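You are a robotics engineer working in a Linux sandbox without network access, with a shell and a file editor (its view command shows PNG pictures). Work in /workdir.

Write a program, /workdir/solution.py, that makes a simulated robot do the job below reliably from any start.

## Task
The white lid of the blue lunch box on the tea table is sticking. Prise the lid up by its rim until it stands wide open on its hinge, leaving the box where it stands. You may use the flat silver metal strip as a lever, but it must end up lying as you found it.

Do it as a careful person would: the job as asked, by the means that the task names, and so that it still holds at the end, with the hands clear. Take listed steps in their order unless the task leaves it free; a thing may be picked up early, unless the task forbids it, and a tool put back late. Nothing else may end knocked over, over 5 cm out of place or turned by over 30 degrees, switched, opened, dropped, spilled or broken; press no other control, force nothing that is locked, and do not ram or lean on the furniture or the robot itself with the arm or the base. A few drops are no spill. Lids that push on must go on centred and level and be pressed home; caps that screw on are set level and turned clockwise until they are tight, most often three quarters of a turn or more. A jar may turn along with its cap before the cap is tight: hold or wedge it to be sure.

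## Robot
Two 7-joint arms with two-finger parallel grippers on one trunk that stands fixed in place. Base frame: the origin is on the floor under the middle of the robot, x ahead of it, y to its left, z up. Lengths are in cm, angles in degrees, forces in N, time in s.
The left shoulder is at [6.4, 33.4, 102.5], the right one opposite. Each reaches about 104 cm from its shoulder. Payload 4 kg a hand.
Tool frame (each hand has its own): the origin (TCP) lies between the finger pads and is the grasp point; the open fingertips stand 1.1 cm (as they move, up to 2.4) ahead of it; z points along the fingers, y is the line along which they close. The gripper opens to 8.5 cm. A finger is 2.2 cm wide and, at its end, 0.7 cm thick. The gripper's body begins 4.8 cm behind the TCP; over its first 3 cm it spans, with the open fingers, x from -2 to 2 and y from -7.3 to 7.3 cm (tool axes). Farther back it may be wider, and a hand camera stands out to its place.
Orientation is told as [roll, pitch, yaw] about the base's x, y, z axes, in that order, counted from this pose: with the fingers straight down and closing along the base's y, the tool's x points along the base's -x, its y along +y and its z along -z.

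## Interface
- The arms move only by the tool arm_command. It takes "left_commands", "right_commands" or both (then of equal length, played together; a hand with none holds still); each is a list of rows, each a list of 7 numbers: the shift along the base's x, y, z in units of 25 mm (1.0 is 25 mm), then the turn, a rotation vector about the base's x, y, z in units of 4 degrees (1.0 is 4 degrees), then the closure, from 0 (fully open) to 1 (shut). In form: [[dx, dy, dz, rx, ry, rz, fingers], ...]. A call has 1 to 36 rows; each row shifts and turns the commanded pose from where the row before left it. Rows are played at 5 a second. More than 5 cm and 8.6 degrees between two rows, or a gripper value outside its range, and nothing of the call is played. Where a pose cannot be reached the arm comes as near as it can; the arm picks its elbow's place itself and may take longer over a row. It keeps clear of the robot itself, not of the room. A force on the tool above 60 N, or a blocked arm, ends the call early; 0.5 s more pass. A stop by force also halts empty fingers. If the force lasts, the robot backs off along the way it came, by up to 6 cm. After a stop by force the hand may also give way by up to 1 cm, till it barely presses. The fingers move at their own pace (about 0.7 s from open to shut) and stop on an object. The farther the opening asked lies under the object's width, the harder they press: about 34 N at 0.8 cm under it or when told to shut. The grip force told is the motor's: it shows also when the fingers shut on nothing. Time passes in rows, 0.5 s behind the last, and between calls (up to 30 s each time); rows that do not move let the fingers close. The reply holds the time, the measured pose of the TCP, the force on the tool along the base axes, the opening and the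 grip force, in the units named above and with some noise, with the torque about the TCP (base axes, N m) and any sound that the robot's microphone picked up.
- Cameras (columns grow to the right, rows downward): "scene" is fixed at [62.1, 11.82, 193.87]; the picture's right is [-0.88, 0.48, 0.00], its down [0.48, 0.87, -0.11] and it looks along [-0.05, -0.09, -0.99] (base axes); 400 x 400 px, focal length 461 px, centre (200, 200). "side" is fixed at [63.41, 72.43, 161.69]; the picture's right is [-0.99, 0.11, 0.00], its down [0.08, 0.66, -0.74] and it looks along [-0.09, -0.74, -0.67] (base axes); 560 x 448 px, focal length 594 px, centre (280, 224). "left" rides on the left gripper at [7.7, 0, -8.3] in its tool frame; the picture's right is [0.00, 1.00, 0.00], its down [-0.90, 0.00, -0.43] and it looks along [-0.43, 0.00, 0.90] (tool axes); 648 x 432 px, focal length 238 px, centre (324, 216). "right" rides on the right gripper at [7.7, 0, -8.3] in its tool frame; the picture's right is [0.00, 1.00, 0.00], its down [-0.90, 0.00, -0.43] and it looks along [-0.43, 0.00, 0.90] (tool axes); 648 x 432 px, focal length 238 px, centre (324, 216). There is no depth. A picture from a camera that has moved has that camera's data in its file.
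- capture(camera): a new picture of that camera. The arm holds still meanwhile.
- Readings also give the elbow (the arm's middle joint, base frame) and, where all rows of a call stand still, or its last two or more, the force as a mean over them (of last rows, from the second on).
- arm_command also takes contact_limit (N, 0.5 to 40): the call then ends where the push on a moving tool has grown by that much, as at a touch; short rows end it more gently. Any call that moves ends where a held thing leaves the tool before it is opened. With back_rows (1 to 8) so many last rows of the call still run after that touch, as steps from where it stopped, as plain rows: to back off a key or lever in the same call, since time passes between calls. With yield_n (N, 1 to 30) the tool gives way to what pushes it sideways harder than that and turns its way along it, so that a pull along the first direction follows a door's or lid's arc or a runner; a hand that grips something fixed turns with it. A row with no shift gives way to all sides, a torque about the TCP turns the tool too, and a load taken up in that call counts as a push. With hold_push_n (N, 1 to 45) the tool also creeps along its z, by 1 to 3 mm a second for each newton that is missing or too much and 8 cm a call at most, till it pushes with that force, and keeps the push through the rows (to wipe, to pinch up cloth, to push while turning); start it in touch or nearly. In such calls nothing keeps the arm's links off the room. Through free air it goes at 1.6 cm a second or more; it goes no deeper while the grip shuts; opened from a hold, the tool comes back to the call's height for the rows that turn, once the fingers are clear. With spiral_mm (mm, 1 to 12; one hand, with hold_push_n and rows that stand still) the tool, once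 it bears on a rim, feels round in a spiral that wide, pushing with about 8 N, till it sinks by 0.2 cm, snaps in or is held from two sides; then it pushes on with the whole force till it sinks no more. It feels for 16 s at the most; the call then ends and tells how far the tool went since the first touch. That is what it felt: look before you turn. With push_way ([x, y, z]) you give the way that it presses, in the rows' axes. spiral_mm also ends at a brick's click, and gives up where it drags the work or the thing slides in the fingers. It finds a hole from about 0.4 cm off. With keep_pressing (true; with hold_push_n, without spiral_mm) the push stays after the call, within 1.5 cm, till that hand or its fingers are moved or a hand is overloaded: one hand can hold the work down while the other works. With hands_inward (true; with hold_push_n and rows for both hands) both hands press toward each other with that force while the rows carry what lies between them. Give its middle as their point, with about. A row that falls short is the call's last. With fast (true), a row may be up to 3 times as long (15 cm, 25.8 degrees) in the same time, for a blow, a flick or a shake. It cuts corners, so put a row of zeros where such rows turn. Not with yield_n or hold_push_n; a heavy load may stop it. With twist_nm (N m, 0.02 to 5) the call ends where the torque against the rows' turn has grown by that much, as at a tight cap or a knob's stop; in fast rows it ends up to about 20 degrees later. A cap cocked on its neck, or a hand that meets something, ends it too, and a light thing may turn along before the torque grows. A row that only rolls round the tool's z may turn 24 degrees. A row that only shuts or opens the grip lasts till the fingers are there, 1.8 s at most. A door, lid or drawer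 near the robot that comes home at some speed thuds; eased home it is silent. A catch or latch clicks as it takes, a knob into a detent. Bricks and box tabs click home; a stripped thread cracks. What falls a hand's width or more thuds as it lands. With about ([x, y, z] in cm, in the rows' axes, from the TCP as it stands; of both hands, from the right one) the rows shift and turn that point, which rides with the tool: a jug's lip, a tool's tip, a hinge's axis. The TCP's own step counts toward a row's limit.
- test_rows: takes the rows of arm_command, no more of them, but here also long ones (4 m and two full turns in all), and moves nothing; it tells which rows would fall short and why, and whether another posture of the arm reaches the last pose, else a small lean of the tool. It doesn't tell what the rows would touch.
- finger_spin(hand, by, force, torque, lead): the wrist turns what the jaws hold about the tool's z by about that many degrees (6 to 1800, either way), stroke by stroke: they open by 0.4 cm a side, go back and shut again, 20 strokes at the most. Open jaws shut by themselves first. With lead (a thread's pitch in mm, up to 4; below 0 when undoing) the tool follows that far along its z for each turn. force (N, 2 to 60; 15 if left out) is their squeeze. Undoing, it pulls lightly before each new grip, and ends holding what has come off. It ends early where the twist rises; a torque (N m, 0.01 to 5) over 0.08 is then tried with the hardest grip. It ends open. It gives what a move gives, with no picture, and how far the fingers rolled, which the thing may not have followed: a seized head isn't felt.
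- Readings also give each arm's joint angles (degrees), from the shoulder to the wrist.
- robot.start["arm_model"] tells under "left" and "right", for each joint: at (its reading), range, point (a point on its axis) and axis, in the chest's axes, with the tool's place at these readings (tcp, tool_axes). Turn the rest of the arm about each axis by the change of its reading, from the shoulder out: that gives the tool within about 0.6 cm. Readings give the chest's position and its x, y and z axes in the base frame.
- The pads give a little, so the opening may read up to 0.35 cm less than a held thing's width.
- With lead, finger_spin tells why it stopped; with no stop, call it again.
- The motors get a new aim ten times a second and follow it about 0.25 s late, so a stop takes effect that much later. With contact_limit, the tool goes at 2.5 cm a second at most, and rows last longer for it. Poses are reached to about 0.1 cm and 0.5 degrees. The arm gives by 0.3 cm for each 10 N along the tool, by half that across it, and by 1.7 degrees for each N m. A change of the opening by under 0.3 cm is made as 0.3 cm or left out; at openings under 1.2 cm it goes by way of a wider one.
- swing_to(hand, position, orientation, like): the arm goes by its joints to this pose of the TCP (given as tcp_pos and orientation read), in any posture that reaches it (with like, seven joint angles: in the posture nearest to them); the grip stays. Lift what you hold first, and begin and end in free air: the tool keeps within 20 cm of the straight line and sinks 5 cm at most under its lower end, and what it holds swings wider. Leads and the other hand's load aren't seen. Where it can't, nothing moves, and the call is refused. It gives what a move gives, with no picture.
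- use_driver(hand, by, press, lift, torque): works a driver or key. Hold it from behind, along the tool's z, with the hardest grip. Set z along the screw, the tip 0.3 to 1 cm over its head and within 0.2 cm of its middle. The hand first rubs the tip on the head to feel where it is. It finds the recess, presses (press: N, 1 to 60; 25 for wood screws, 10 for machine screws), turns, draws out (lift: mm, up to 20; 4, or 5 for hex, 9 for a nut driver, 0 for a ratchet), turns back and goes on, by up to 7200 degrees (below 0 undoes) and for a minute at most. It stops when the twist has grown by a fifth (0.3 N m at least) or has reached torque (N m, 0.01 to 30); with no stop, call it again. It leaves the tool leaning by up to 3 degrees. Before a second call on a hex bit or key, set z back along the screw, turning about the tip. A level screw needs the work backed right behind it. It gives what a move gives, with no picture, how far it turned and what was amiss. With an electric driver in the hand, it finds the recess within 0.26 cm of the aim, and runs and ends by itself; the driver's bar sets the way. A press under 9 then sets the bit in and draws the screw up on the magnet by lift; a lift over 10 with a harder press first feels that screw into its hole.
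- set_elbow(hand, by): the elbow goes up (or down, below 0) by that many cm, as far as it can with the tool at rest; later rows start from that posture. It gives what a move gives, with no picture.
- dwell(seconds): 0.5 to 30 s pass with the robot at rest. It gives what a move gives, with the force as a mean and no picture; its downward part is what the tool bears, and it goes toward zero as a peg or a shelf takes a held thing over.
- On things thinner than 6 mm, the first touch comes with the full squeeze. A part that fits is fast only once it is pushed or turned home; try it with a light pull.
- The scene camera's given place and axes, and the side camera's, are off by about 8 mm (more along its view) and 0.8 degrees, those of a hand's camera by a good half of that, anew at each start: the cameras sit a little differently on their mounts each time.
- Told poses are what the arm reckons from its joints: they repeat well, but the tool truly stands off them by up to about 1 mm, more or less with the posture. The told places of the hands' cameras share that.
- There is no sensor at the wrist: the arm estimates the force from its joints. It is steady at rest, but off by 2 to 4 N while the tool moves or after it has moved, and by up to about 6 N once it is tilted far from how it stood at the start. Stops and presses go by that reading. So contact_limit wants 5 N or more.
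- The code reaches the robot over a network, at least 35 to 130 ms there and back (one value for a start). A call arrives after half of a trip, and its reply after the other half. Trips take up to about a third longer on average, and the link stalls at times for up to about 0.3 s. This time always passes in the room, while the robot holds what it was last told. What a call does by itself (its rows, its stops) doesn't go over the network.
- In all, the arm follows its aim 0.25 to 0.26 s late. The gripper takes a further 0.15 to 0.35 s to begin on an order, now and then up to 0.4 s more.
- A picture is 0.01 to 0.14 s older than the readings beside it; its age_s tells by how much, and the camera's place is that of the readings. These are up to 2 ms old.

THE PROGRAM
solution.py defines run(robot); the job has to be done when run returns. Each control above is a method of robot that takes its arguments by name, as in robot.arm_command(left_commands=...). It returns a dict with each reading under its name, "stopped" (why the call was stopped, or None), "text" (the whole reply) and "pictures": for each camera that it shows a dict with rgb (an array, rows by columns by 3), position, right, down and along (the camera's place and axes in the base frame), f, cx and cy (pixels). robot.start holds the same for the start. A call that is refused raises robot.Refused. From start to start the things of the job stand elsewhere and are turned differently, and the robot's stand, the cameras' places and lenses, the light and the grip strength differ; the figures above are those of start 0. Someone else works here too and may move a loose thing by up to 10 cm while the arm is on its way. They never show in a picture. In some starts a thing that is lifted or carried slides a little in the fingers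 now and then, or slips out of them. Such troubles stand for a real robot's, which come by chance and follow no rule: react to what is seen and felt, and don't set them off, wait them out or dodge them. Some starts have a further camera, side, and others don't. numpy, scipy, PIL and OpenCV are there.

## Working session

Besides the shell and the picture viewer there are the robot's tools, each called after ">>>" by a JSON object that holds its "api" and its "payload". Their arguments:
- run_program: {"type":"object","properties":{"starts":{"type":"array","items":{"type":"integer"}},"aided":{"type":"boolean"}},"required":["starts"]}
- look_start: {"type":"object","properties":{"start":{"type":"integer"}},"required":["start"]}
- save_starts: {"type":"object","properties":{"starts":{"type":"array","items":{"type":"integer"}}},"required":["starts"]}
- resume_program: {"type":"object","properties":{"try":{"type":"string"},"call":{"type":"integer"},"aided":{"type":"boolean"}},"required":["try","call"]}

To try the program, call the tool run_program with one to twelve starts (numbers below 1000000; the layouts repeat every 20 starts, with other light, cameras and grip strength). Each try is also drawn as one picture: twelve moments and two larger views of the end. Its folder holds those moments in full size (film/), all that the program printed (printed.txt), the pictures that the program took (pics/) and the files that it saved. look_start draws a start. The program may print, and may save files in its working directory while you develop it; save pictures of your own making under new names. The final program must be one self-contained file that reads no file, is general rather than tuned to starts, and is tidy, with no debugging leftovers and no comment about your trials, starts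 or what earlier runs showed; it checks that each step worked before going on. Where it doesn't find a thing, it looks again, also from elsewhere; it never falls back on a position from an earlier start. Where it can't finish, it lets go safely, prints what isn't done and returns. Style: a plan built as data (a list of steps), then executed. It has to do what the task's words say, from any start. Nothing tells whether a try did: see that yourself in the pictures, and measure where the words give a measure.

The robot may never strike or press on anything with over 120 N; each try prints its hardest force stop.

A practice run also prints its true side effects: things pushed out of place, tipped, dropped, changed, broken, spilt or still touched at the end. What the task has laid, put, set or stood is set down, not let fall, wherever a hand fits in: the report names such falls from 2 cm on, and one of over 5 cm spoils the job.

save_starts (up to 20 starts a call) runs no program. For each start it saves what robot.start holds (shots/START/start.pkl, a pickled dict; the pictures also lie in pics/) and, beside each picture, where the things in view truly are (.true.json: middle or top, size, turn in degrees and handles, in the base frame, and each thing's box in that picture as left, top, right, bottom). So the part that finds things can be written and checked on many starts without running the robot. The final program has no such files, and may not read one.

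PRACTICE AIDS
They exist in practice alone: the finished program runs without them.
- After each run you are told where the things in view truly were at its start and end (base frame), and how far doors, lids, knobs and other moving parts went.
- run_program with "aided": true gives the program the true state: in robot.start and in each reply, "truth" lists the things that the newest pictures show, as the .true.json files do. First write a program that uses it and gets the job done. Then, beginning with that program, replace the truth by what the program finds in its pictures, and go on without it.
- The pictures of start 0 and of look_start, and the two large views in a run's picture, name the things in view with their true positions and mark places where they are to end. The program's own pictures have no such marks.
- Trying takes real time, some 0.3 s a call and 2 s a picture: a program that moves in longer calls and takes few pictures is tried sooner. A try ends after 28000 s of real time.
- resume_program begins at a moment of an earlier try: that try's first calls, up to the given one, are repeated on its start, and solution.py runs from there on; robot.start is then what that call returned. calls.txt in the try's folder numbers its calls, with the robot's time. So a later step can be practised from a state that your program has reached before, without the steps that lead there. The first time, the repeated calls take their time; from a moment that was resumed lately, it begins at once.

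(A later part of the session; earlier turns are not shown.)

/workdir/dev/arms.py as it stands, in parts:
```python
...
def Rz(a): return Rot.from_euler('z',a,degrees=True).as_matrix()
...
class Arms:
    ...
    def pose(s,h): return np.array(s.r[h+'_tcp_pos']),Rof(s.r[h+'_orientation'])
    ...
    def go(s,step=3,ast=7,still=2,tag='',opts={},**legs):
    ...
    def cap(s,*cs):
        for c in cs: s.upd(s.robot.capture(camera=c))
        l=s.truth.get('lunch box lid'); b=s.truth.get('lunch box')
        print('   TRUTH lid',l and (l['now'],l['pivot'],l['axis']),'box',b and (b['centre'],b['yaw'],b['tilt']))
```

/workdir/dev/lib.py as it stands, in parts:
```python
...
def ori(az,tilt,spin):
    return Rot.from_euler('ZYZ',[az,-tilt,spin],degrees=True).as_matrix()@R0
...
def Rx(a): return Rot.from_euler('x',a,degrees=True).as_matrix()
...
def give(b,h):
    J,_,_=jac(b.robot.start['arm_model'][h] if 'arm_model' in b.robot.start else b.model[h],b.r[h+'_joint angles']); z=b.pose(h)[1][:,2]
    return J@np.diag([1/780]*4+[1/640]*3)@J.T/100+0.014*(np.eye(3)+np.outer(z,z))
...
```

```bash
cd /workdir; cat > dev/e19.py <<'E'
def run(robot):
    a=Arms(robot); N=26; TILT=55
    def frame():
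        lid=a.truth['lunch box lid']; pv=np.array(lid['pivot']); yaw=np.degrees(np.arctan2(-lid['axis'][0],lid['axis'][1]))
        M=Rz(yaw); return pv-M@[12.6,0,4.8],M
    O,M=frame()
    RL0=ori(-55,35,180); RR0=ori(19,TILT,180)
    def L(d,R=RL0): return (O+M@(np.array([2.3,9.5,3.6])+d-R@[1.1,.6,2.4]),M@R)
    def Rr(d,R=RR0): return (O+M@(np.array([2.3,-9.5,3.85])+d-R@[1.1,4.26,1.1]),M@R)
    def at(p,R): return (O+M@p,M@R)
    a.grip['left']=1
    a.go(left=[at([-18,20,28],ori(-35,45,60))],right=[at([-18,-14,28],ori(25,45,-50))],tag='look1'); a.cap('left','right','scene')
    a.go(left=[at([-10,20,25],ori(-45,40,150)),L([0,2,12])],right=[at([-13,-12,25],ori(22,48,-150)),Rr([-5,-1,12])],tag='hover'); a.cap('left','right','scene')
    O,M=frame()
    a.go(left=[L([0,1.5,3])],right=[Rr([-4,-.8,3])],tag='low'); a.cap('left','right')
    O,M=frame()
    a.go(left=[L([0,1,0]),L([0,.8,0]),L([0,0,0])],right=[Rr([-4,-.8,0]),Rr([0,-.8,0]),Rr([0,0,0])],step=.7,tag='in'); a.cap('left','right')
    for n in (8,18,N):
        F={'left':M@[0,-n,-.45*n],'right':M@[0,n,0]}
        r=a.go(**{h:[(a.pose(h)[0]+give(a,h)@F[h],a.aim[h][1])] for h in H},step=.4,tag='sq')
    a.cap('right')
    p0={h:a.pose(h)[0] for h in H}
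    p,R=a.aim['right']; w=R@[1.1,5.3,1.1]; Q=M@Rx(10)@M.T
    a.go(right=[(p+w-Q@w,Q@R)],ast=1,still=3,tag='roll'); print('  dev',a.pose('left')[0]-p0['left'],a.pose('right')[0]-p0['right']-(w-Q@w)); a.cap('left','right')
    if a.truth['lunch box lid']['now']<1: return
    a.go(**{h:[(a.pose(h)[0],a.aim[h][1])] for h in H},step=.4,tag='ease')
    p,R=a.aim['right']
    a.go(left=[L([0,2,0])],right=[(p+M@[0,-.5,0],R)],step=.5,tag='apart'); a.cap('left','right')
    O,M=frame()
    def arc(th):
        t=np.radians(th); f=np.radians(max(th,90-TILT)); Lg=np.interp(th,[10,60],[1.35,1.15])
        q=np.array([12.6-14.4*np.cos(t)+.2*np.sin(t)+Lg*np.cos(f),-1.9,4.8+14.4*np.sin(t)+.2*np.cos(t)-Lg*np.sin(f)])
        return (O+M@(q-RR0@[1.1,-4.26,1.1]),M@RR0)
    a.go(left=[L([0,4,4]),L([-3,6,8]),L([-6,8,12])],right=[arc(12),arc(20),arc(28)],step=1,ast=3,tag='lift'); a.cap('right','left')
    for ths in ((36,44,52,60),(68,76,84,92),(100,106,112,116)):
        a.go(right=[arc(t) for t in ths],step=1,tag='swing'); a.cap('right','left')
    p,R=a.aim['right']
    a.go(right=[(p+M@[-4,0,1],R),(p+M@[-22,0,6],R)],tag='back'); a.cap('right','left','scene')
E
cat dev/lib.py dev/arms.py dev/e19.py > solution.py
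```

```text
(no output)
```

>>> {"api": "run_program", "payload": {"starts": [1,3,5,7,11,18,15,0,6,19], "aided": true}}

```text
start 1: the program ran to its end; ended at 42 s after 41 calls; force stops 0; side effects: none; picture: runs/024_start1/film.png
truly, at the start (base frame, cm): lunch box lid middle [78.8, 1.0, 93.2], turned to -0.0 degrees (shut 0.0, open 120.0); short track offcut middle [68.8, 22.9, 88.6], turned 62.0 degrees
truly, at the end (base frame, cm): lunch box lid middle [89.3, 1.3, 98.4], turned to 120.0 degrees (shut 0.0, open 120.0); short track offcut middle [68.8, 22.9, 88.6], turned 62.0 degrees; lunch box middle [79.4, 1.1, 90.4], turned -89.0 degrees; kettle switch middle [71.1, 41.3, 91.8], turned to 0.0 degrees (shut 0.0, open 14.0); kettle middle [80.8, 43.7, 99.4], turned -90.0 degrees; kettle lid middle [80.9, 46.5, 109.5], turned to -0.0 degrees (shut 0.0, open 82.0); kettle base middle [80.8, 46.8, 89.1], turned -90.0 degrees; microwave door middle [72.6, -41.4, 102.1], turned to 0.0 degrees (shut 0.0, open 100.0); flask cup middle [105.7, -14.3, 111.2], turned 0.0 degrees; vacuum flask middle [105.7, -14.3, 100.6], turned 0.0 degrees
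truly, parts that move: lunch box lid turns from 0 (shut) to 120 (open) degrees: -0 at the start, -0 to 120 on the way, 120 at the end; kettle switch turns from 0 (shut) to 14 (open) degrees: 0 at the start, 0 to 0 on the way, 0 at the end; microwave door turns from 0 (shut) to 100 (open) degrees: 0 at the start, 0 to 0 on the way, 0 at the end; kettle lid turns from 0 (shut) to 82 (open) degrees: -0 at the start, -0 to -0 on the way, -0 at the end; microwave turntable turns from 0 (shut) to 90 (open) degrees: 0 at the start, 0 to 0 on the way, 0 at the end
3, 92.76] F [-2.5, 33.5, 10.0] J567 [-52.6, 48.1, 78.7] r err [ 0.69 -2.99 -0.25] 3.3 p [71.9, -4.67, 92.48] F [1.6, -26.5, -2.2] J567 [-11.3, -24.3, 1.6] [-0.26, 0.08, -0.65]  
  dev [-0.07 -0.03 -0.11] [ 0.05        0.01164654 -0.00768744]
   TRUTH lid (5.1, [85.1, 0.8, 93.0], [0.02, 1.0, -0.02]) box ([78.7, 0.9, 90.6], -91.0, 1)
ease t 24.8 l err [-0.02  0.18  0.04] 0.1 p [73.86, 12.51, 92.8] F [-2.9, 6.3, 0.8] J567 [-53.2, 52.1, 80.0] r err [ 0.   -0.18 -0.06] 0.2 p [71.9, -4.85, 92.42] F [2.1, -1.1, -2.5] J567 [-4.4, -24.6, 0.1] [-0.13, 0.01, 0.08]  
apart t 26.9 l err [0.   0.09 0.03] 0.1 p [74.29, 14.8, 92.97] F [-3.5, 3.4, -1.7] J567 [-53.0, 53.7, 81.7] r err [-0.02 -0.05 -0.02] 0.3 p [71.88, -5.22, 92.46] F [1.8, 2.0, -3.1] J567 [-3.5, -24.7, 0.0] [-0.15, 0.08, -0.03]  
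   TRUTH lid (5.0, [85.2, 1.1, 92.8], [0.0, 1.0, 0.0]) box ([78.8, 1.1, 90.4], -90.0, 0)
lift t 31.4 l err [-0.06  0.06  0.05] 0.1 p [68.03, 20.87, 104.99] F [-3.5, 0.4, -1.8] J567 [-47.1, 65.2, 79.2] r err [-0.09  0.01 -0.03] 0.3 p [73.47, -5.32, 98.7] F [1.1, -0.8, -2.0] J567 [-13.1, -6.6, 7.9] [0.11, 0.09, 0.15]  
   TRUTH lid (26.6, [85.7, 1.2, 92.8], [-0.02, 1.0, 0.0]) box ([79.3, 1.1, 90.4], -89.0, 0)
swing t 34.0 l err [-0.05  0.05  0.04] 0.2 p [68.04, 20.86, 104.98] F [-3.5, 0.5, -1.8] J567 [-47.1, 65.2, 79.2] r err [-0.07 -0.05 -0.03] 0.3 p [78.62, -5.38, 104.07] F [0.6, -0.2, -1.7] J567 [-12.5, 6.6, 8.3] [0.08, 0.03, 0.16]  
   TRUTH lid (57.5, [85.8, 1.2, 92.8], [-0.02, 1.0, 0.0]) box ([79.4, 1.1, 90.4], -89.0, 0)
swing t 36.7 l err [-0.05  0.06  0.04] 0.2 p [68.04, 20.87, 104.98] F [-3.8, 0.4, -1.8] J567 [-47.1, 65.2, 79.2] r err [-0.06 -0.04 -0.06] 0.2 p [85.74, -5.37, 105.7] F [-0.4, 0.2, -1.1] J567 [-12.3, 17.5, 9.0] [-0.07, 0.03, 0.1]  
   TRUTH lid (89.1, [85.8, 1.2, 92.8], [-0.02, 1.0, 0.0]) box ([79.4, 1.1, 90.4], -89.0, 0)
swing t 39.1 l err [-0.05  0.06  0.04] 0.1 p [68.04, 20.87, 104.98] F [-4.2, 1.1, -2.0] J567 [-47.1, 65.2, 79.2] r err [-0.12 -0.04 -0.02] 0.2 p [91.01, -5.37, 104.33] F [-0.4, 1.2, -1.8] J567 [-12.5, 23.6, 9.3] [0.01, -0.03, -0.05]  
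   TRUTH lid (120.0, [85.8, 1.2, 92.8], [-0.02, 1.0, 0.0]) box ([79.4, 1.1, 90.4], -89.0, 0)
back t 42.0 l err [-0.06  0.05  0.03] 0.1 p [68.03, 20.86, 104.97] F [-4.7, 1.3, -0.4] J567 [-47.1, 65.2, 79.2] r err [-0.06 -0.09 -0.08] 0.2 p [69.07, -5.42, 110.27] F [1.5, -0.5, -2.1] J567 [-8.0, 9.4, 0.5] [0.27, 0.03, 0.18]  
   TRUTH lid (120.0, [85.8, 1.2, 92.8], [-0.02, 1.0, 0.0]) box ([79.4, 1.1, 90.4], -89.0, 0)

start 3: the program ran to its end; ended at 43 s after 41 calls; force stops 0; side effects: none; picture: runs/024_start3/film.png
truly, at the start (base frame, cm): lunch box lid middle [73.8, -4.0, 93.2], turned to -0.0 degrees (shut 0.0, open 120.0); short track offcut middle [75.1, 14.8, 88.6], turned -162.0 degrees
truly, at the end (base frame, cm): lunch box lid middle [84.1, -3.7, 98.4], turned to 120.0 degrees (shut 0.0, open 120.0); short track offcut middle [75.1, 14.8, 88.6], turned -162.0 degrees; lunch box middle [74.1, -3.9, 90.4], turned -89.0 degrees; kettle switch middle [66.1, 36.3, 91.8], turned to 0.0 degrees (shut 0.0, open 14.0); kettle middle [75.8, 38.7, 99.4], turned -90.0 degrees; kettle lid middle [75.9, 41.5, 109.5], turned to -0.0 degrees (shut 0.0, open 82.0); kettle base middle [75.8, 41.8, 89.1], turned -90.0 degrees; microwave door middle [67.6, -46.4, 102.1], turned to 0.0 degrees (shut 0.0, open 100.0); flask cup middle [100.7, -19.3, 111.2], turned 0.0 degrees; vacuum flask middle [100.7, -19.3, 100.6], turned 0.0 degrees
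truly, parts that move: lunch box lid turns from 0 (shut) to 120 (open) degrees: -0 at the start, -0 to 120 on the way, 120 at the end; kettle switch turns from 0 (shut) to 14 (open) degrees: 0 at the start, 0 to 0 on the way, 0 at the end; microwave door turns from 0 (shut) to 100 (open) degrees: 0 at the start, 0 to 0 on the way, 0 at the end; kettle lid turns from 0 (shut) to 82 (open) degrees: -0 at the start, -0 to -0 on the way, -0 at the end; microwave turntable turns from 0 (shut) to 90 (open) degrees: 0 at the start, 0 to 0 on the way, 0 at the end
[1.3, 29.6, 11.6] J567 [-51.1, 39.4, 76.4] r err [ 0.45 -2.71 -0.22] 3.5 p [66.83, -9.64, 92.47] F [-1.2, -24.0, -3.7] J567 [0.1, -30.7, -9.3] [-0.4, -0.3, -0.77]  
  dev [-0.04  0.01 -0.07] [0.11       0.07164654 0.01231256]
   TRUTH lid (5.1, [80.0, -4.2, 93.0], [0.02, 1.0, -0.02]) box ([73.6, -4.1, 90.5], -91.0, 1)
ease t 24.9 l err [-0.06  0.16  0.03] 0.3 p [68.82, 7.48, 92.77] F [0.2, 3.1, 0.2] J567 [-50.7, 42.6, 77.6] r err [ 0.01 -0.22 -0.05] 0.4 p [66.84, -9.86, 92.42] F [-0.4, 1.2, -2.9] J567 [7.1, -31.5, -11.1] [-0.31, -0.18, -0.22]  
apart t 26.9 l err [-0.06  0.06  0.07] 0.2 p [69.23, 9.77, 93.01] F [0.4, 0.2, -0.4] J567 [-51.7, 44.6, 80.3] r err [-0.06  0.02  0.01] 0.2 p [66.77, -10.12, 92.48] F [-0.4, 3.4, -2.8] J567 [8.1, -31.7, -11.3] [-0.26, -0.2, -0.19]  
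   TRUTH lid (4.9, [80.1, -3.8, 92.8], [0.0, 1.0, 0.0]) box ([73.7, -3.8, 90.4], -90.0, 0)
lift t 31.5 l err [-0.1   0.    0.06] 0.2 p [62.89, 15.91, 105.0] F [0.6, 0.0, 0.2] J567 [-43.3, 56.4, 75.2] r err [-0.08 -0.09  0.03] 0.2 p [68.38, -10.32, 98.76] F [0.0, 3.2, -2.4] J567 [0.8, -12.0, -2.6] [-0.43, -0.13, -0.24]  
   TRUTH lid (27.0, [80.5, -3.8, 92.8], [-0.02, 1.0, 0.0]) box ([74.1, -3.9, 90.4], -89.0, 0)
swing t 34.2 l err [-0.1   0.    0.07] 0.2 p [62.89, 15.91, 105.01] F [0.6, 0.1, 0.2] J567 [-43.2, 56.4, 75.2] r err [-0.05 -0.07 -0.02] 0.2 p [73.54, -10.3, 104.08] F [0.8, 1.9, -3.2] J567 [3.0, 1.1, -2.2] [-0.33, -0.11, 0.09]  
   TRUTH lid (58.0, [80.5, -3.8, 92.8], [-0.02, 1.0, 0.0]) box ([74.1, -3.9, 90.4], -89.0, 0)
swing t 37.0 l err [-0.1   0.    0.06] 0.2 p [62.89, 15.91, 105.0] F [0.5, -0.1, 0.1] J567 [-43.2, 56.4, 75.2] r err [-0.05 -0.05 -0.01] 0.2 p [80.65, -10.28, 105.75] F [1.0, 1.4, -2.6] J567 [3.6, 10.3, 0.3] [-0.29, -0.2, 0.01]  
   TRUTH lid (90.0, [80.5, -3.8, 92.8], [-0.02, 1.0, 0.0]) box ([74.1, -3.9, 90.4], -89.0, 0)
swing t 39.5 l err [-0.1   0.    0.06] 0.2 p [62.89, 15.91, 105.0] F [0.6, -0.1, 0.1] J567 [-43.2, 56.4, 75.2] r err [-0.12 -0.07  0.03] 0.2 p [85.91, -10.3, 104.38] F [1.1, 1.3, -3.1] J567 [3.7, 14.4, 2.4] [-0.17, -0.21, 0.14]  
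   TRUTH lid (120.0, [80.5, -3.8, 92.8], [-0.02, 1.0, 0.0]) box ([74.1, -3.9, 90.4], -89.0, 0)
back t 42.5 l err [-0.1   0.    0.05] 0.2 p [62.89, 15.91, 104.99] F [0.6, -0.1, -0.5] J567 [-43.2, 56.4, 75.2] r err [-0.09 -0.06 -0.02] 0.2 p [63.94, -10.29, 110.33] F [0.6, 1.6, -2.3] J567 [5.3, 6.2, -8.5] [-0.25, -0.22, 0.02]  
   TRUTH lid (120.0, [80.5, -3.8, 92.8], [-0.02, 1.0, 0.0]) box ([74.1, -3.9, 90.4], -89.0, 0)

start 5: the program ran to its end; ended at 42 s after 41 calls; force stops 0; side effects: none; picture: runs/024_start5/film.png
truly, at the start (base frame, cm): lunch box lid middle [78.8, -4.0, 93.2], turned to -0.0 degrees (shut 0.0, open 120.0); short track offcut middle [103.2, 21.8, 88.6], turned 94.0 degrees; microwave door middle [72.6, -46.4, 102.1], turned to 0.0 degrees (shut 0.0, open 100.0)
truly, at the end (base frame, cm): lunch box lid middle [89.1, -3.8, 98.4], turned to 120.0 degrees (shut 0.0, open 120.0); short track offcut middle [103.2, 21.8, 88.6], turned 94.0 degrees; lunch box middle [79.2, -3.9, 90.4], turned -89.0 degrees; kettle switch middle [71.1, 36.3, 91.8], turned to 0.0 degrees (shut 0.0, open 14.0); kettle middle [80.8, 38.7, 99.4], turned -90.0 degrees; kettle lid middle [80.9, 41.5, 109.5], turned to -0.0 degrees (shut 0.0, open 82.0); kettle base middle [80.8, 41.8, 89.1], turned -90.0 degrees; microwave door middle [72.6, -46.4, 102.1], turned to 0.0 degrees (shut 0.0, open 100.0); mug middle [91.8, -40.0, 119.7], turned 0.0 degrees; flask cup middle [105.7, -19.3, 111.2], turned 0.0 degrees; vacuum flask middle [105.7, -19.3, 100.6], turned 0.0 degrees
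truly, parts that move: lunch box lid turns from 0 (shut) to 120 (open) degrees: -0 at the start, -0 to 120 on the way, 120 at the end; microwave door turns from 0 (shut) to 100 (open) degrees: 0 at the start, 0 to 0 on the way, 0 at the end; kettle switch turns from 0 (shut) to 14 (open) degrees: 0 at the start, 0 to 0 on the way, 0 at the end; kettle lid turns from 0 (shut) to 82 (open) degrees: -0 at the start, -0 to -0 on the way, -0 at the end; microwave turntable turns from 0 (shut) to 90 (open) degrees: 0 at the start, 0 to 0 on the way, 0 at the end
2.64] F [1.1, 30.3, 10.4] J567 [-51.0, 46.1, 73.0] r err [ 0.57 -2.95 -0.19] 3.4 p [72.04, -9.63, 92.58] F [-2.2, -29.0, -0.9] J567 [2.4, -24.3, -8.7] [0.17, -0.27, -0.39]  
  dev [-0.04  0.04 -0.17] [0.06       0.10164654 0.07231256]
   TRUTH lid (5.4, [85.1, -4.0, 93.1], [0.01, 1.0, -0.02]) box ([78.7, -4.0, 90.6], -91.0, 1)
ease t 24.9 l err [-0.02  0.18 -0.02] 0.2 p [73.89, 7.69, 92.62] F [0.4, 2.7, -0.5] J567 [-51.9, 49.9, 74.8] r err [-0.06 -0.18  0.06] 0.4 p [71.98, -9.81, 92.64] F [-0.7, -3.2, -2.0] J567 [9.1, -25.0, -10.3] [0.22, -0.3, 0.17]  
apart t 27.0 l err [ 0.06  0.02 -0.04] 0.1 p [74.35, 9.73, 92.9] F [0.3, -0.6, 0.8] J567 [-51.8, 51.2, 76.3] r err [-0.01 -0.01  0.07] 0.2 p [72.03, -10.14, 92.65] F [-0.9, 0.1, -1.8] J567 [10.2, -25.1, -10.5] [0.3, -0.25, 0.13]  
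   TRUTH lid (6.0, [85.2, -3.8, 92.8], [0.0, 1.0, 0.0]) box ([78.8, -3.9, 90.4], -90.0, 0)
lift t 31.5 l err [0.   0.   0.07] 0.1 p [68.09, 15.91, 105.01] F [1.5, -0.4, -2.4] J567 [-46.0, 62.0, 74.1] r err [-0.03 -0.05  0.11] 0.1 p [73.53, -10.28, 98.84] F [-1.5, -0.6, -0.1] J567 [4.4, -7.6, -4.0] [0.2, -0.12, 0.1]  
   TRUTH lid (27.6, [85.5, -3.8, 92.8], [-0.01, 1.0, 0.0]) box ([79.1, -3.9, 90.4], -89.0, 0)
swing t 34.2 l err [0.   0.   0.06] 0.1 p [68.09, 15.91, 105.0] F [1.4, -0.9, -1.7] J567 [-46.0, 62.0, 74.1] r err [-0.08  0.01  0.07] 0.2 p [78.61, -10.22, 104.17] F [-1.1, -0.3, -1.2] J567 [5.9, 5.6, -2.7] [0.24, -0.15, 0.23]  
   TRUTH lid (58.5, [85.6, -3.8, 92.8], [-0.01, 1.0, 0.0]) box ([79.2, -3.9, 90.4], -89.0, 0)
swing t 36.9 l err [0.   0.01 0.06] 0.1 p [68.09, 15.92, 105.0] F [1.3, -0.8, -1.7] J567 [-46.0, 62.0, 74.1] r err [-0.1   0.01  0.1 ] 0.1 p [85.7, -10.22, 105.86] F [0.1, -0.3, -0.2] J567 [6.0, 16.1, 0.5] [0.28, -0.04, 0.26]  
   TRUTH lid (89.9, [85.6, -3.8, 92.8], [-0.01, 1.0, 0.0]) box ([79.2, -3.9, 90.4], -89.0, 0)
swing t 39.4 l err [0.   0.   0.06] 0.1 p [68.09, 15.91, 105.0] F [0.9, -0.7, -1.6] J567 [-46.0, 62.0, 74.1] r err [-0.13 -0.03 -0.01] 0.2 p [91.0, -10.26, 104.34] F [-1.2, -0.3, -0.1] J567 [5.9, 21.7, 3.0] [0.23, -0.15, 0.17]  
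   TRUTH lid (120.0, [85.6, -3.8, 92.8], [-0.01, 1.0, 0.0]) box ([79.2, -3.9, 90.4], -89.0, 0)
back t 42.2 l err [-0.01  0.    0.04] 0.1 p [68.08, 15.91, 104.98] F [0.8, -0.8, -1.2] J567 [-46.0, 62.0, 74.1] r err [-0.08 -0.02  0.08] 0.1 p [69.05, -10.25, 110.43] F [-1.3, 0.7, -1.1] J567 [6.3, 8.4, -7.0] [0.22, -0.15, 0.09]  
   TRUTH lid (120.0, [85.6, -3.8, 92.8], [-0.01, 1.0, 0.0]) box ([79.2, -3.9, 90.4], -89.0, 0)

start 7: the program ran to its end; ended at 44 s after 41 calls; force stops 0; side effects: none; picture: runs/024_start7/film.png
truly, at the start (base frame, cm): lunch box lid middle [68.8, -4.0, 93.2], turned to -0.0 degrees (shut 0.0, open 120.0); short track offcut middle [51.2, -3.6, 88.6], turned 113.0 degrees; kettle switch middle [61.1, 36.3, 91.8], turned to 0.0 degrees (shut 0.0, open 14.0); microwave door middle [62.6, -46.4, 102.1], turned to 0.0 degrees (shut 0.0, open 100.0)
truly, at the end (base frame, cm): lunch box lid middle [79.3, -3.6, 98.4], turned to 120.0 degrees (shut 0.0, open 120.0); short track offcut middle [51.2, -3.6, 88.6], turned 113.0 degrees; lunch box middle [69.3, -3.8, 90.4], turned -89.0 degrees; kettle switch middle [61.1, 36.3, 91.8], turned to 0.0 degrees (shut 0.0, open 14.0); kettle middle [70.8, 38.7, 99.4], turned -90.0 degrees; kettle lid middle [70.9, 41.5, 109.5], turned to -0.0 degrees (shut 0.0, open 82.0); kettle base middle [70.8, 41.8, 89.1], turned -90.0 degrees; microwave door middle [62.6, -46.4, 102.1], turned to 0.0 degrees (shut 0.0, open 100.0); mug middle [81.8, -40.0, 119.7], turned 0.0 degrees; flask cup middle [95.7, -19.3, 111.2], turned 0.0 degrees; vacuum flask middle [95.7, -19.3, 100.6], turned 0.0 degrees
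truly, parts that move: lunch box lid turns from 0 (shut) to 120 (open) degrees: -0 at the start, -0 to 120 on the way, 120 at the end; kettle switch turns from 0 (shut) to 14 (open) degrees: 0 at the start, 0 to 0 on the way, 0 at the end; microwave door turns from 0 (shut) to 100 (open) degrees: 0 at the start, 0 to 0 on the way, 0 at the end; kettle lid turns from 0 (shut) to 82 (open) degrees: -0 at the start, -0 to -0 on the way, -0 at the end; microwave turntable turns from 0 (shut) to 90 (open) degrees: 0 at the start, 0 to 0 on the way, 0 at the end
1, 14.0] J567 [-51.5, 33.0, 79.0] r err [ 0.28 -2.6  -0.28] 3.5 p [61.96, -9.65, 92.41] F [-0.5, -30.5, -0.2] J567 [11.7, -36.7, -30.1] [-0.03, -0.07, -0.35]  
  dev [-0.04  0.04 -0.1 ] [ 0.04        0.06164654 -0.00768744]
   TRUTH lid (4.9, [75.1, -4.1, 93.0], [0.01, 1.0, -0.02]) box ([68.7, -4.1, 90.6], -91.0, 1)
ease t 26.6 l err [-0.01  0.16  0.  ] 0.4 p [63.86, 7.59, 92.7] F [1.8, 2.7, 4.0] J567 [-52.0, 36.5, 81.1] r err [ 0.01 -0.16 -0.05] 0.3 p [61.97, -9.81, 92.36] F [0.1, -5.4, 0.2] J567 [18.4, -40.0, -32.2] [0.08, 0.01, 0.28]  
apart t 28.6 l err [-0.08 -0.03 -0.02] 0.2 p [64.21, 9.68, 92.92] F [0.9, -2.1, 4.2] J567 [-51.9, 38.2, 83.2] r err [-0.08  0.01  0.01] 0.2 p [61.88, -10.14, 92.42] F [0.7, -2.1, 0.9] J567 [19.4, -40.6, -32.3] [0.08, 0.19, 0.26]  
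   TRUTH lid (4.5, [75.2, -3.8, 92.8], [-0.01, 1.0, 0.0]) box ([68.8, -3.8, 90.4], -90.0, 0)
lift t 33.1 l err [ 0.   -0.03  0.05] 0.2 p [57.89, 15.71, 104.99] F [3.0, 0.4, 0.5] J567 [-41.3, 51.5, 74.6] r err [ 0.    0.06 -0.01] 0.1 p [63.63, -10.28, 98.72] F [-0.1, 0.1, 0.7] J567 [20.4, -17.2, -26.9] [-0.1, -0.03, 0.15]  
   TRUTH lid (26.8, [75.7, -3.7, 92.8], [-0.02, 1.0, 0.0]) box ([69.3, -3.8, 90.4], -89.0, 0)
swing t 35.9 l err [ 0.   -0.03  0.04] 0.2 p [57.89, 15.71, 104.98] F [3.0, 0.3, 0.6] J567 [-41.3, 51.5, 74.6] r err [-0.02  0.07 -0.02] 0.1 p [68.73, -10.22, 104.08] F [0.1, -1.2, -0.4] J567 [30.0, -3.3, -31.4] [0.1, -0.13, 0.27]  
   TRUTH lid (57.6, [75.7, -3.7, 92.8], [-0.02, 1.0, 0.0]) box ([69.3, -3.8, 90.4], -89.0, 0)
swing t 38.6 l err [ 0.01 -0.03  0.04] 0.2 p [57.9, 15.71, 104.98] F [3.2, 0.7, 1.0] J567 [-41.3, 51.5, 74.6] r err [-0.09  0.03  0.02] 0.1 p [75.77, -10.19, 105.78] F [0.5, -1.9, 0.3] J567 [31.7, 6.4, -27.0] [0.11, -0.03, 0.22]  
   TRUTH lid (89.3, [75.7, -3.7, 92.8], [-0.02, 1.0, 0.0]) box ([69.3, -3.8, 90.4], -89.0, 0)
swing t 41.0 l err [ 0.   -0.03  0.04] 0.2 p [57.89, 15.71, 104.98] F [3.0, 0.5, 1.1] J567 [-41.3, 51.5, 74.6] r err [-0.11  0.05 -0.03] 0.2 p [81.08, -10.12, 104.32] F [0.0, -0.8, 1.0] J567 [31.6, 9.7, -23.2] [0.05, 0.02, 0.12]  
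   TRUTH lid (120.0, [75.7, -3.7, 92.8], [-0.02, 1.0, 0.0]) box ([69.3, -3.8, 90.4], -89.0, 0)
back t 43.9 l err [ 0.   -0.04  0.03] 0.2 p [57.89, 15.7, 104.97] F [2.9, 0.6, 1.3] J567 [-41.3, 51.5, 74.6] r err [-0.03  0.08 -0.03] 0.1 p [59.16, -10.31, 110.32] F [-0.2, -1.0, -0.6] J567 [33.4, 5.3, -37.4] [0.04, -0.31, 0.21]  
   TRUTH lid (120.0, [75.7, -3.7, 92.8], [-0.02, 1.0, 0.0]) box ([69.3, -3.8, 90.4], -89.0, 0)

start 11: the program ran to its end; ended at 42 s after 41 calls; force stops 0; side effects: none; picture: runs/024_start11/film.png
truly, at the start (base frame, cm): lunch box lid middle [73.8, -4.0, 93.2], turned to -0.0 degrees (shut 0.0, open 120.0); short track offcut middle [64.0, 17.7, 88.6], turned -150.0 degrees
truly, at the end (base frame, cm): lunch box lid middle [84.0, -3.9, 98.4], turned to 120.0 degrees (shut 0.0, open 120.0); short track offcut middle [64.0, 17.7, 88.6], turned -150.0 degrees; lunch box middle [74.0, -3.8, 90.4], turned -90.0 degrees; kettle switch middle [66.1, 36.3, 91.8], turned to 0.0 degrees (shut 0.0, open 14.0); kettle middle [75.8, 38.7, 99.4], turned -90.0 degrees; kettle lid middle [75.9, 41.5, 109.5], turned to -0.0 degrees (shut 0.0, open 82.0); kettle base middle [75.8, 41.8, 89.1], turned -90.0 degrees; microwave door middle [67.6, -46.4, 102.1], turned to 0.0 degrees (shut 0.0, open 100.0); flask cup middle [100.7, -19.3, 111.2], turned 0.0 degrees; vacuum flask middle [100.7, -19.3, 100.6], turned 0.0 degrees
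truly, parts that move: lunch box lid turns from 0 (shut) to 120 (open) degrees: -0 at the start, -0 to 120 on the way, 120 at the end; kettle switch turns from 0 (shut) to 14 (open) degrees: 0 at the start, 0 to 0 on the way, 0 at the end; microwave door turns from 0 (shut) to 100 (open) degrees: 0 at the start, 0 to 0 on the way, 0 at the end; kettle lid turns from 0 (shut) to 82 (open) degrees: -0 at the start, -0 to -0 on the way, -0 at the end; microwave turntable turns from 0 (shut) to 90 (open) degrees: 0 at the start, 0 to 0 on the way, 0 at the end
 92.72] F [1.0, 30.0, 11.6] J567 [-44.5, 36.7, 72.5] r err [ 0.41 -2.65 -0.17] 3.3 p [66.66, -9.62, 92.62] F [0.7, -28.4, -0.1] J567 [-6.0, -31.0, -0.3] [-0.2, 0.31, -0.89]  
  dev [-0.08  0.01 -0.17] [-0.01        0.06164654  0.02231256]
   TRUTH lid (4.6, [80.0, -4.2, 93.1], [0.02, 1.0, -0.03]) box ([73.6, -4.1, 90.6], -91.0, 1)
ease t 24.7 l err [0.   0.21 0.03] 0.2 p [68.86, 7.66, 92.75] F [0.0, 4.1, 0.3] J567 [-45.6, 40.3, 74.8] r err [-0.12 -0.17  0.01] 0.3 p [66.54, -9.79, 92.63] F [0.1, -5.9, -0.4] J567 [0.9, -31.5, -2.1] [0.19, 0.32, -0.02]  
apart t 26.8 l err [-0.07  0.03  0.06] 0.1 p [69.22, 9.74, 93.0] F [-0.4, -0.7, -0.2] J567 [-45.6, 41.8, 76.7] r err [-0.16  0.01  0.03] 0.2 p [66.5, -10.11, 92.65] F [-0.8, -1.8, -1.3] J567 [2.0, -31.6, -2.4] [0.22, 0.1, -0.08]  
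   TRUTH lid (4.7, [80.0, -3.9, 92.8], [0.01, 1.0, 0.0]) box ([73.6, -3.9, 90.4], -91.0, 0)
lift t 31.4 l err [-0.14  0.02  0.07] 0.1 p [62.94, 16.0, 105.01] F [0.4, -0.6, -1.7] J567 [-39.2, 54.9, 73.0] r err [-0.12  0.01  0.11] 0.2 p [68.18, -10.2, 98.84] F [-0.5, -1.4, 0.8] J567 [-10.1, -12.7, 8.2] [-0.04, 0.22, 0.02]  
   TRUTH lid (26.7, [80.4, -3.9, 92.8], [0.0, 1.0, 0.0]) box ([74.0, -3.8, 90.4], -90.0, 0)
swing t 34.1 l err [-0.13  0.02  0.07] 0.1 p [62.95, 16.0, 105.01] F [0.3, -0.6, -1.7] J567 [-39.2, 54.9, 73.0] r err [-0.18 -0.04  0.05] 0.1 p [73.24, -10.3, 104.15] F [-0.6, -0.9, 1.8] J567 [-9.4, 0.6, 8.9] [0.03, 0.3, -0.12]  
   TRUTH lid (57.4, [80.4, -3.9, 92.8], [0.0, 1.0, 0.0]) box ([74.0, -3.8, 90.4], -90.0, 0)
swing t 36.8 l err [-0.13  0.01  0.07] 0.1 p [62.95, 15.99, 105.01] F [0.3, -0.5, -1.7] J567 [-39.2, 54.9, 73.0] r err [-0.21 -0.08  0.06] 0.1 p [80.33, -10.41, 105.82] F [-1.5, -2.1, 0.9] J567 [-8.7, 9.7, 10.1] [0.18, 0.23, -0.08]  
   TRUTH lid (89.2, [80.4, -3.9, 92.8], [0.0, 1.0, 0.0]) box ([74.0, -3.8, 90.4], -90.0, 0)
swing t 39.3 l err [-0.13  0.02  0.07] 0.1 p [62.95, 16.0, 105.01] F [0.5, -0.7, -1.6] J567 [-39.2, 54.9, 73.0] r err [-0.17 -0.11  0.06] 0.1 p [85.69, -10.5, 104.41] F [0.0, -1.9, -0.4] J567 [-8.5, 13.7, 11.2] [0.13, 0.21, 0.04]  
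   TRUTH lid (120.0, [80.4, -3.9, 92.8], [0.0, 1.0, 0.0]) box ([74.0, -3.8, 90.4], -90.0, 0)
back t 42.2 l err [-0.14  0.01  0.05] 0.1 p [62.94, 15.99, 104.99] F [0.6, -0.6, -1.3] J567 [-39.2, 54.8, 73.0] r err [-0.19 -0.06  0.04] 0.0 p [63.67, -10.23, 110.39] F [0.0, -1.9, 0.3] J567 [-4.9, 5.8, 0.2] [0.17, 0.3, 0.15]  
   TRUTH lid (120.0, [80.4, -3.9, 92.8], [0.0, 1.0, 0.0]) box ([74.0, -3.8, 90.4], -90.0, 0)

start 18: the program ran to its end; ended at 41 s after 41 calls; force stops 0; side effects: none; picture: runs/024_start18/film.png
truly, at the start (base frame, cm): lunch box lid middle [73.8, 1.0, 93.2], turned to -0.0 degrees (shut 0.0, open 120.0); short track offcut middle [64.8, 16.3, 88.6], turned -170.0 degrees
truly, at the end (base frame, cm): lunch box lid middle [84.1, 1.1, 98.4], turned to 120.0 degrees (shut 0.0, open 120.0); short track offcut middle [64.8, 16.3, 88.6], turned -170.0 degrees; lunch box middle [74.1, 1.1, 90.4], turned -90.0 degrees; kettle switch middle [66.1, 41.3, 91.8], turned to 0.0 degrees (shut 0.0, open 14.0); kettle middle [75.8, 43.7, 99.4], turned -90.0 degrees; kettle base middle [75.8, 46.8, 89.1], turned -90.0 degrees; microwave door middle [67.6, -41.4, 102.1], turned to 0.0 degrees (shut 0.0, open 100.0); mug middle [86.8, -35.0, 119.7], turned 0.0 degrees; flask cup middle [100.7, -14.3, 111.2], turned 0.0 degrees; vacuum flask middle [100.7, -14.3, 100.6], turned 0.0 degrees
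truly, parts that move: lunch box lid turns from 0 (shut) to 120 (open) degrees: -0 at the start, -0 to 120 on the way, 120 at the end; kettle switch turns from 0 (shut) to 14 (open) degrees: 0 at the start, 0 to 0 on the way, 0 at the end; microwave door turns from 0 (shut) to 100 (open) degrees: 0 at the start, 0 to 0 on the way, 0 at the end; kettle lid turns from 0 (shut) to 82 (open) degrees: -0 at the start, -0 to -0 on the way, -0 at the end; microwave turntable turns from 0 (shut) to 90 (open) degrees: 0 at the start, 0 to 0 on the way, 0 at the end
43, 92.8] F [1.5, 27.0, 10.8] J567 [-56.0, 43.6, 84.3] r err [ 0.27 -2.98 -0.52] 4.2 p [66.59, -4.66, 92.31] F [0.4, -30.6, -1.2] J567 [11.7, -27.9, -36.7] [0.23, 0.2, -0.41]  
  dev [-0.06 -0.03 -0.09] [-0.12       -0.01835346 -0.20768744]
   TRUTH lid (4.3, [79.9, 0.7, 93.0], [0.03, 1.0, -0.01]) box ([73.5, 0.9, 90.5], -92.0, 1)
ease t 24.2 l err [0.02 0.24 0.08] 0.4 p [68.93, 12.67, 92.88] F [-0.4, 0.2, 0.0] J567 [-55.3, 46.9, 85.2] r err [-0.11 -0.14 -0.05] 0.6 p [66.48, -4.8, 92.26] F [1.1, -5.9, -0.9] J567 [16.8, -32.5, -37.0] [0.43, 0.23, 0.41]  
apart t 26.1 l err [-0.04  0.    0.03] 0.2 p [69.25, 14.71, 92.97] F [-0.8, -2.5, -0.2] J567 [-55.1, 48.5, 86.9] r err [-0.12  0.07  0.  ] 0.3 p [66.47, -5.09, 92.31] F [1.4, -2.8, -1.2] J567 [17.6, -32.9, -37.0] [0.43, 0.21, 0.42]  
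   TRUTH lid (3.6, [80.0, 1.0, 92.8], [0.02, 1.0, 0.0]) box ([73.6, 1.1, 90.4], -91.0, 0)
lift t 30.6 l err [ 0.01 -0.04  0.08] 0.1 p [63.29, 21.01, 105.02] F [-0.9, -2.1, 0.0] J567 [-46.5, 62.6, 83.1] r err [-0.12  0.11  0.02] 0.2 p [68.12, -5.08, 98.75] F [0.9, -1.8, -0.1] J567 [18.6, -10.3, -32.1] [0.29, 0.22, 0.18]  
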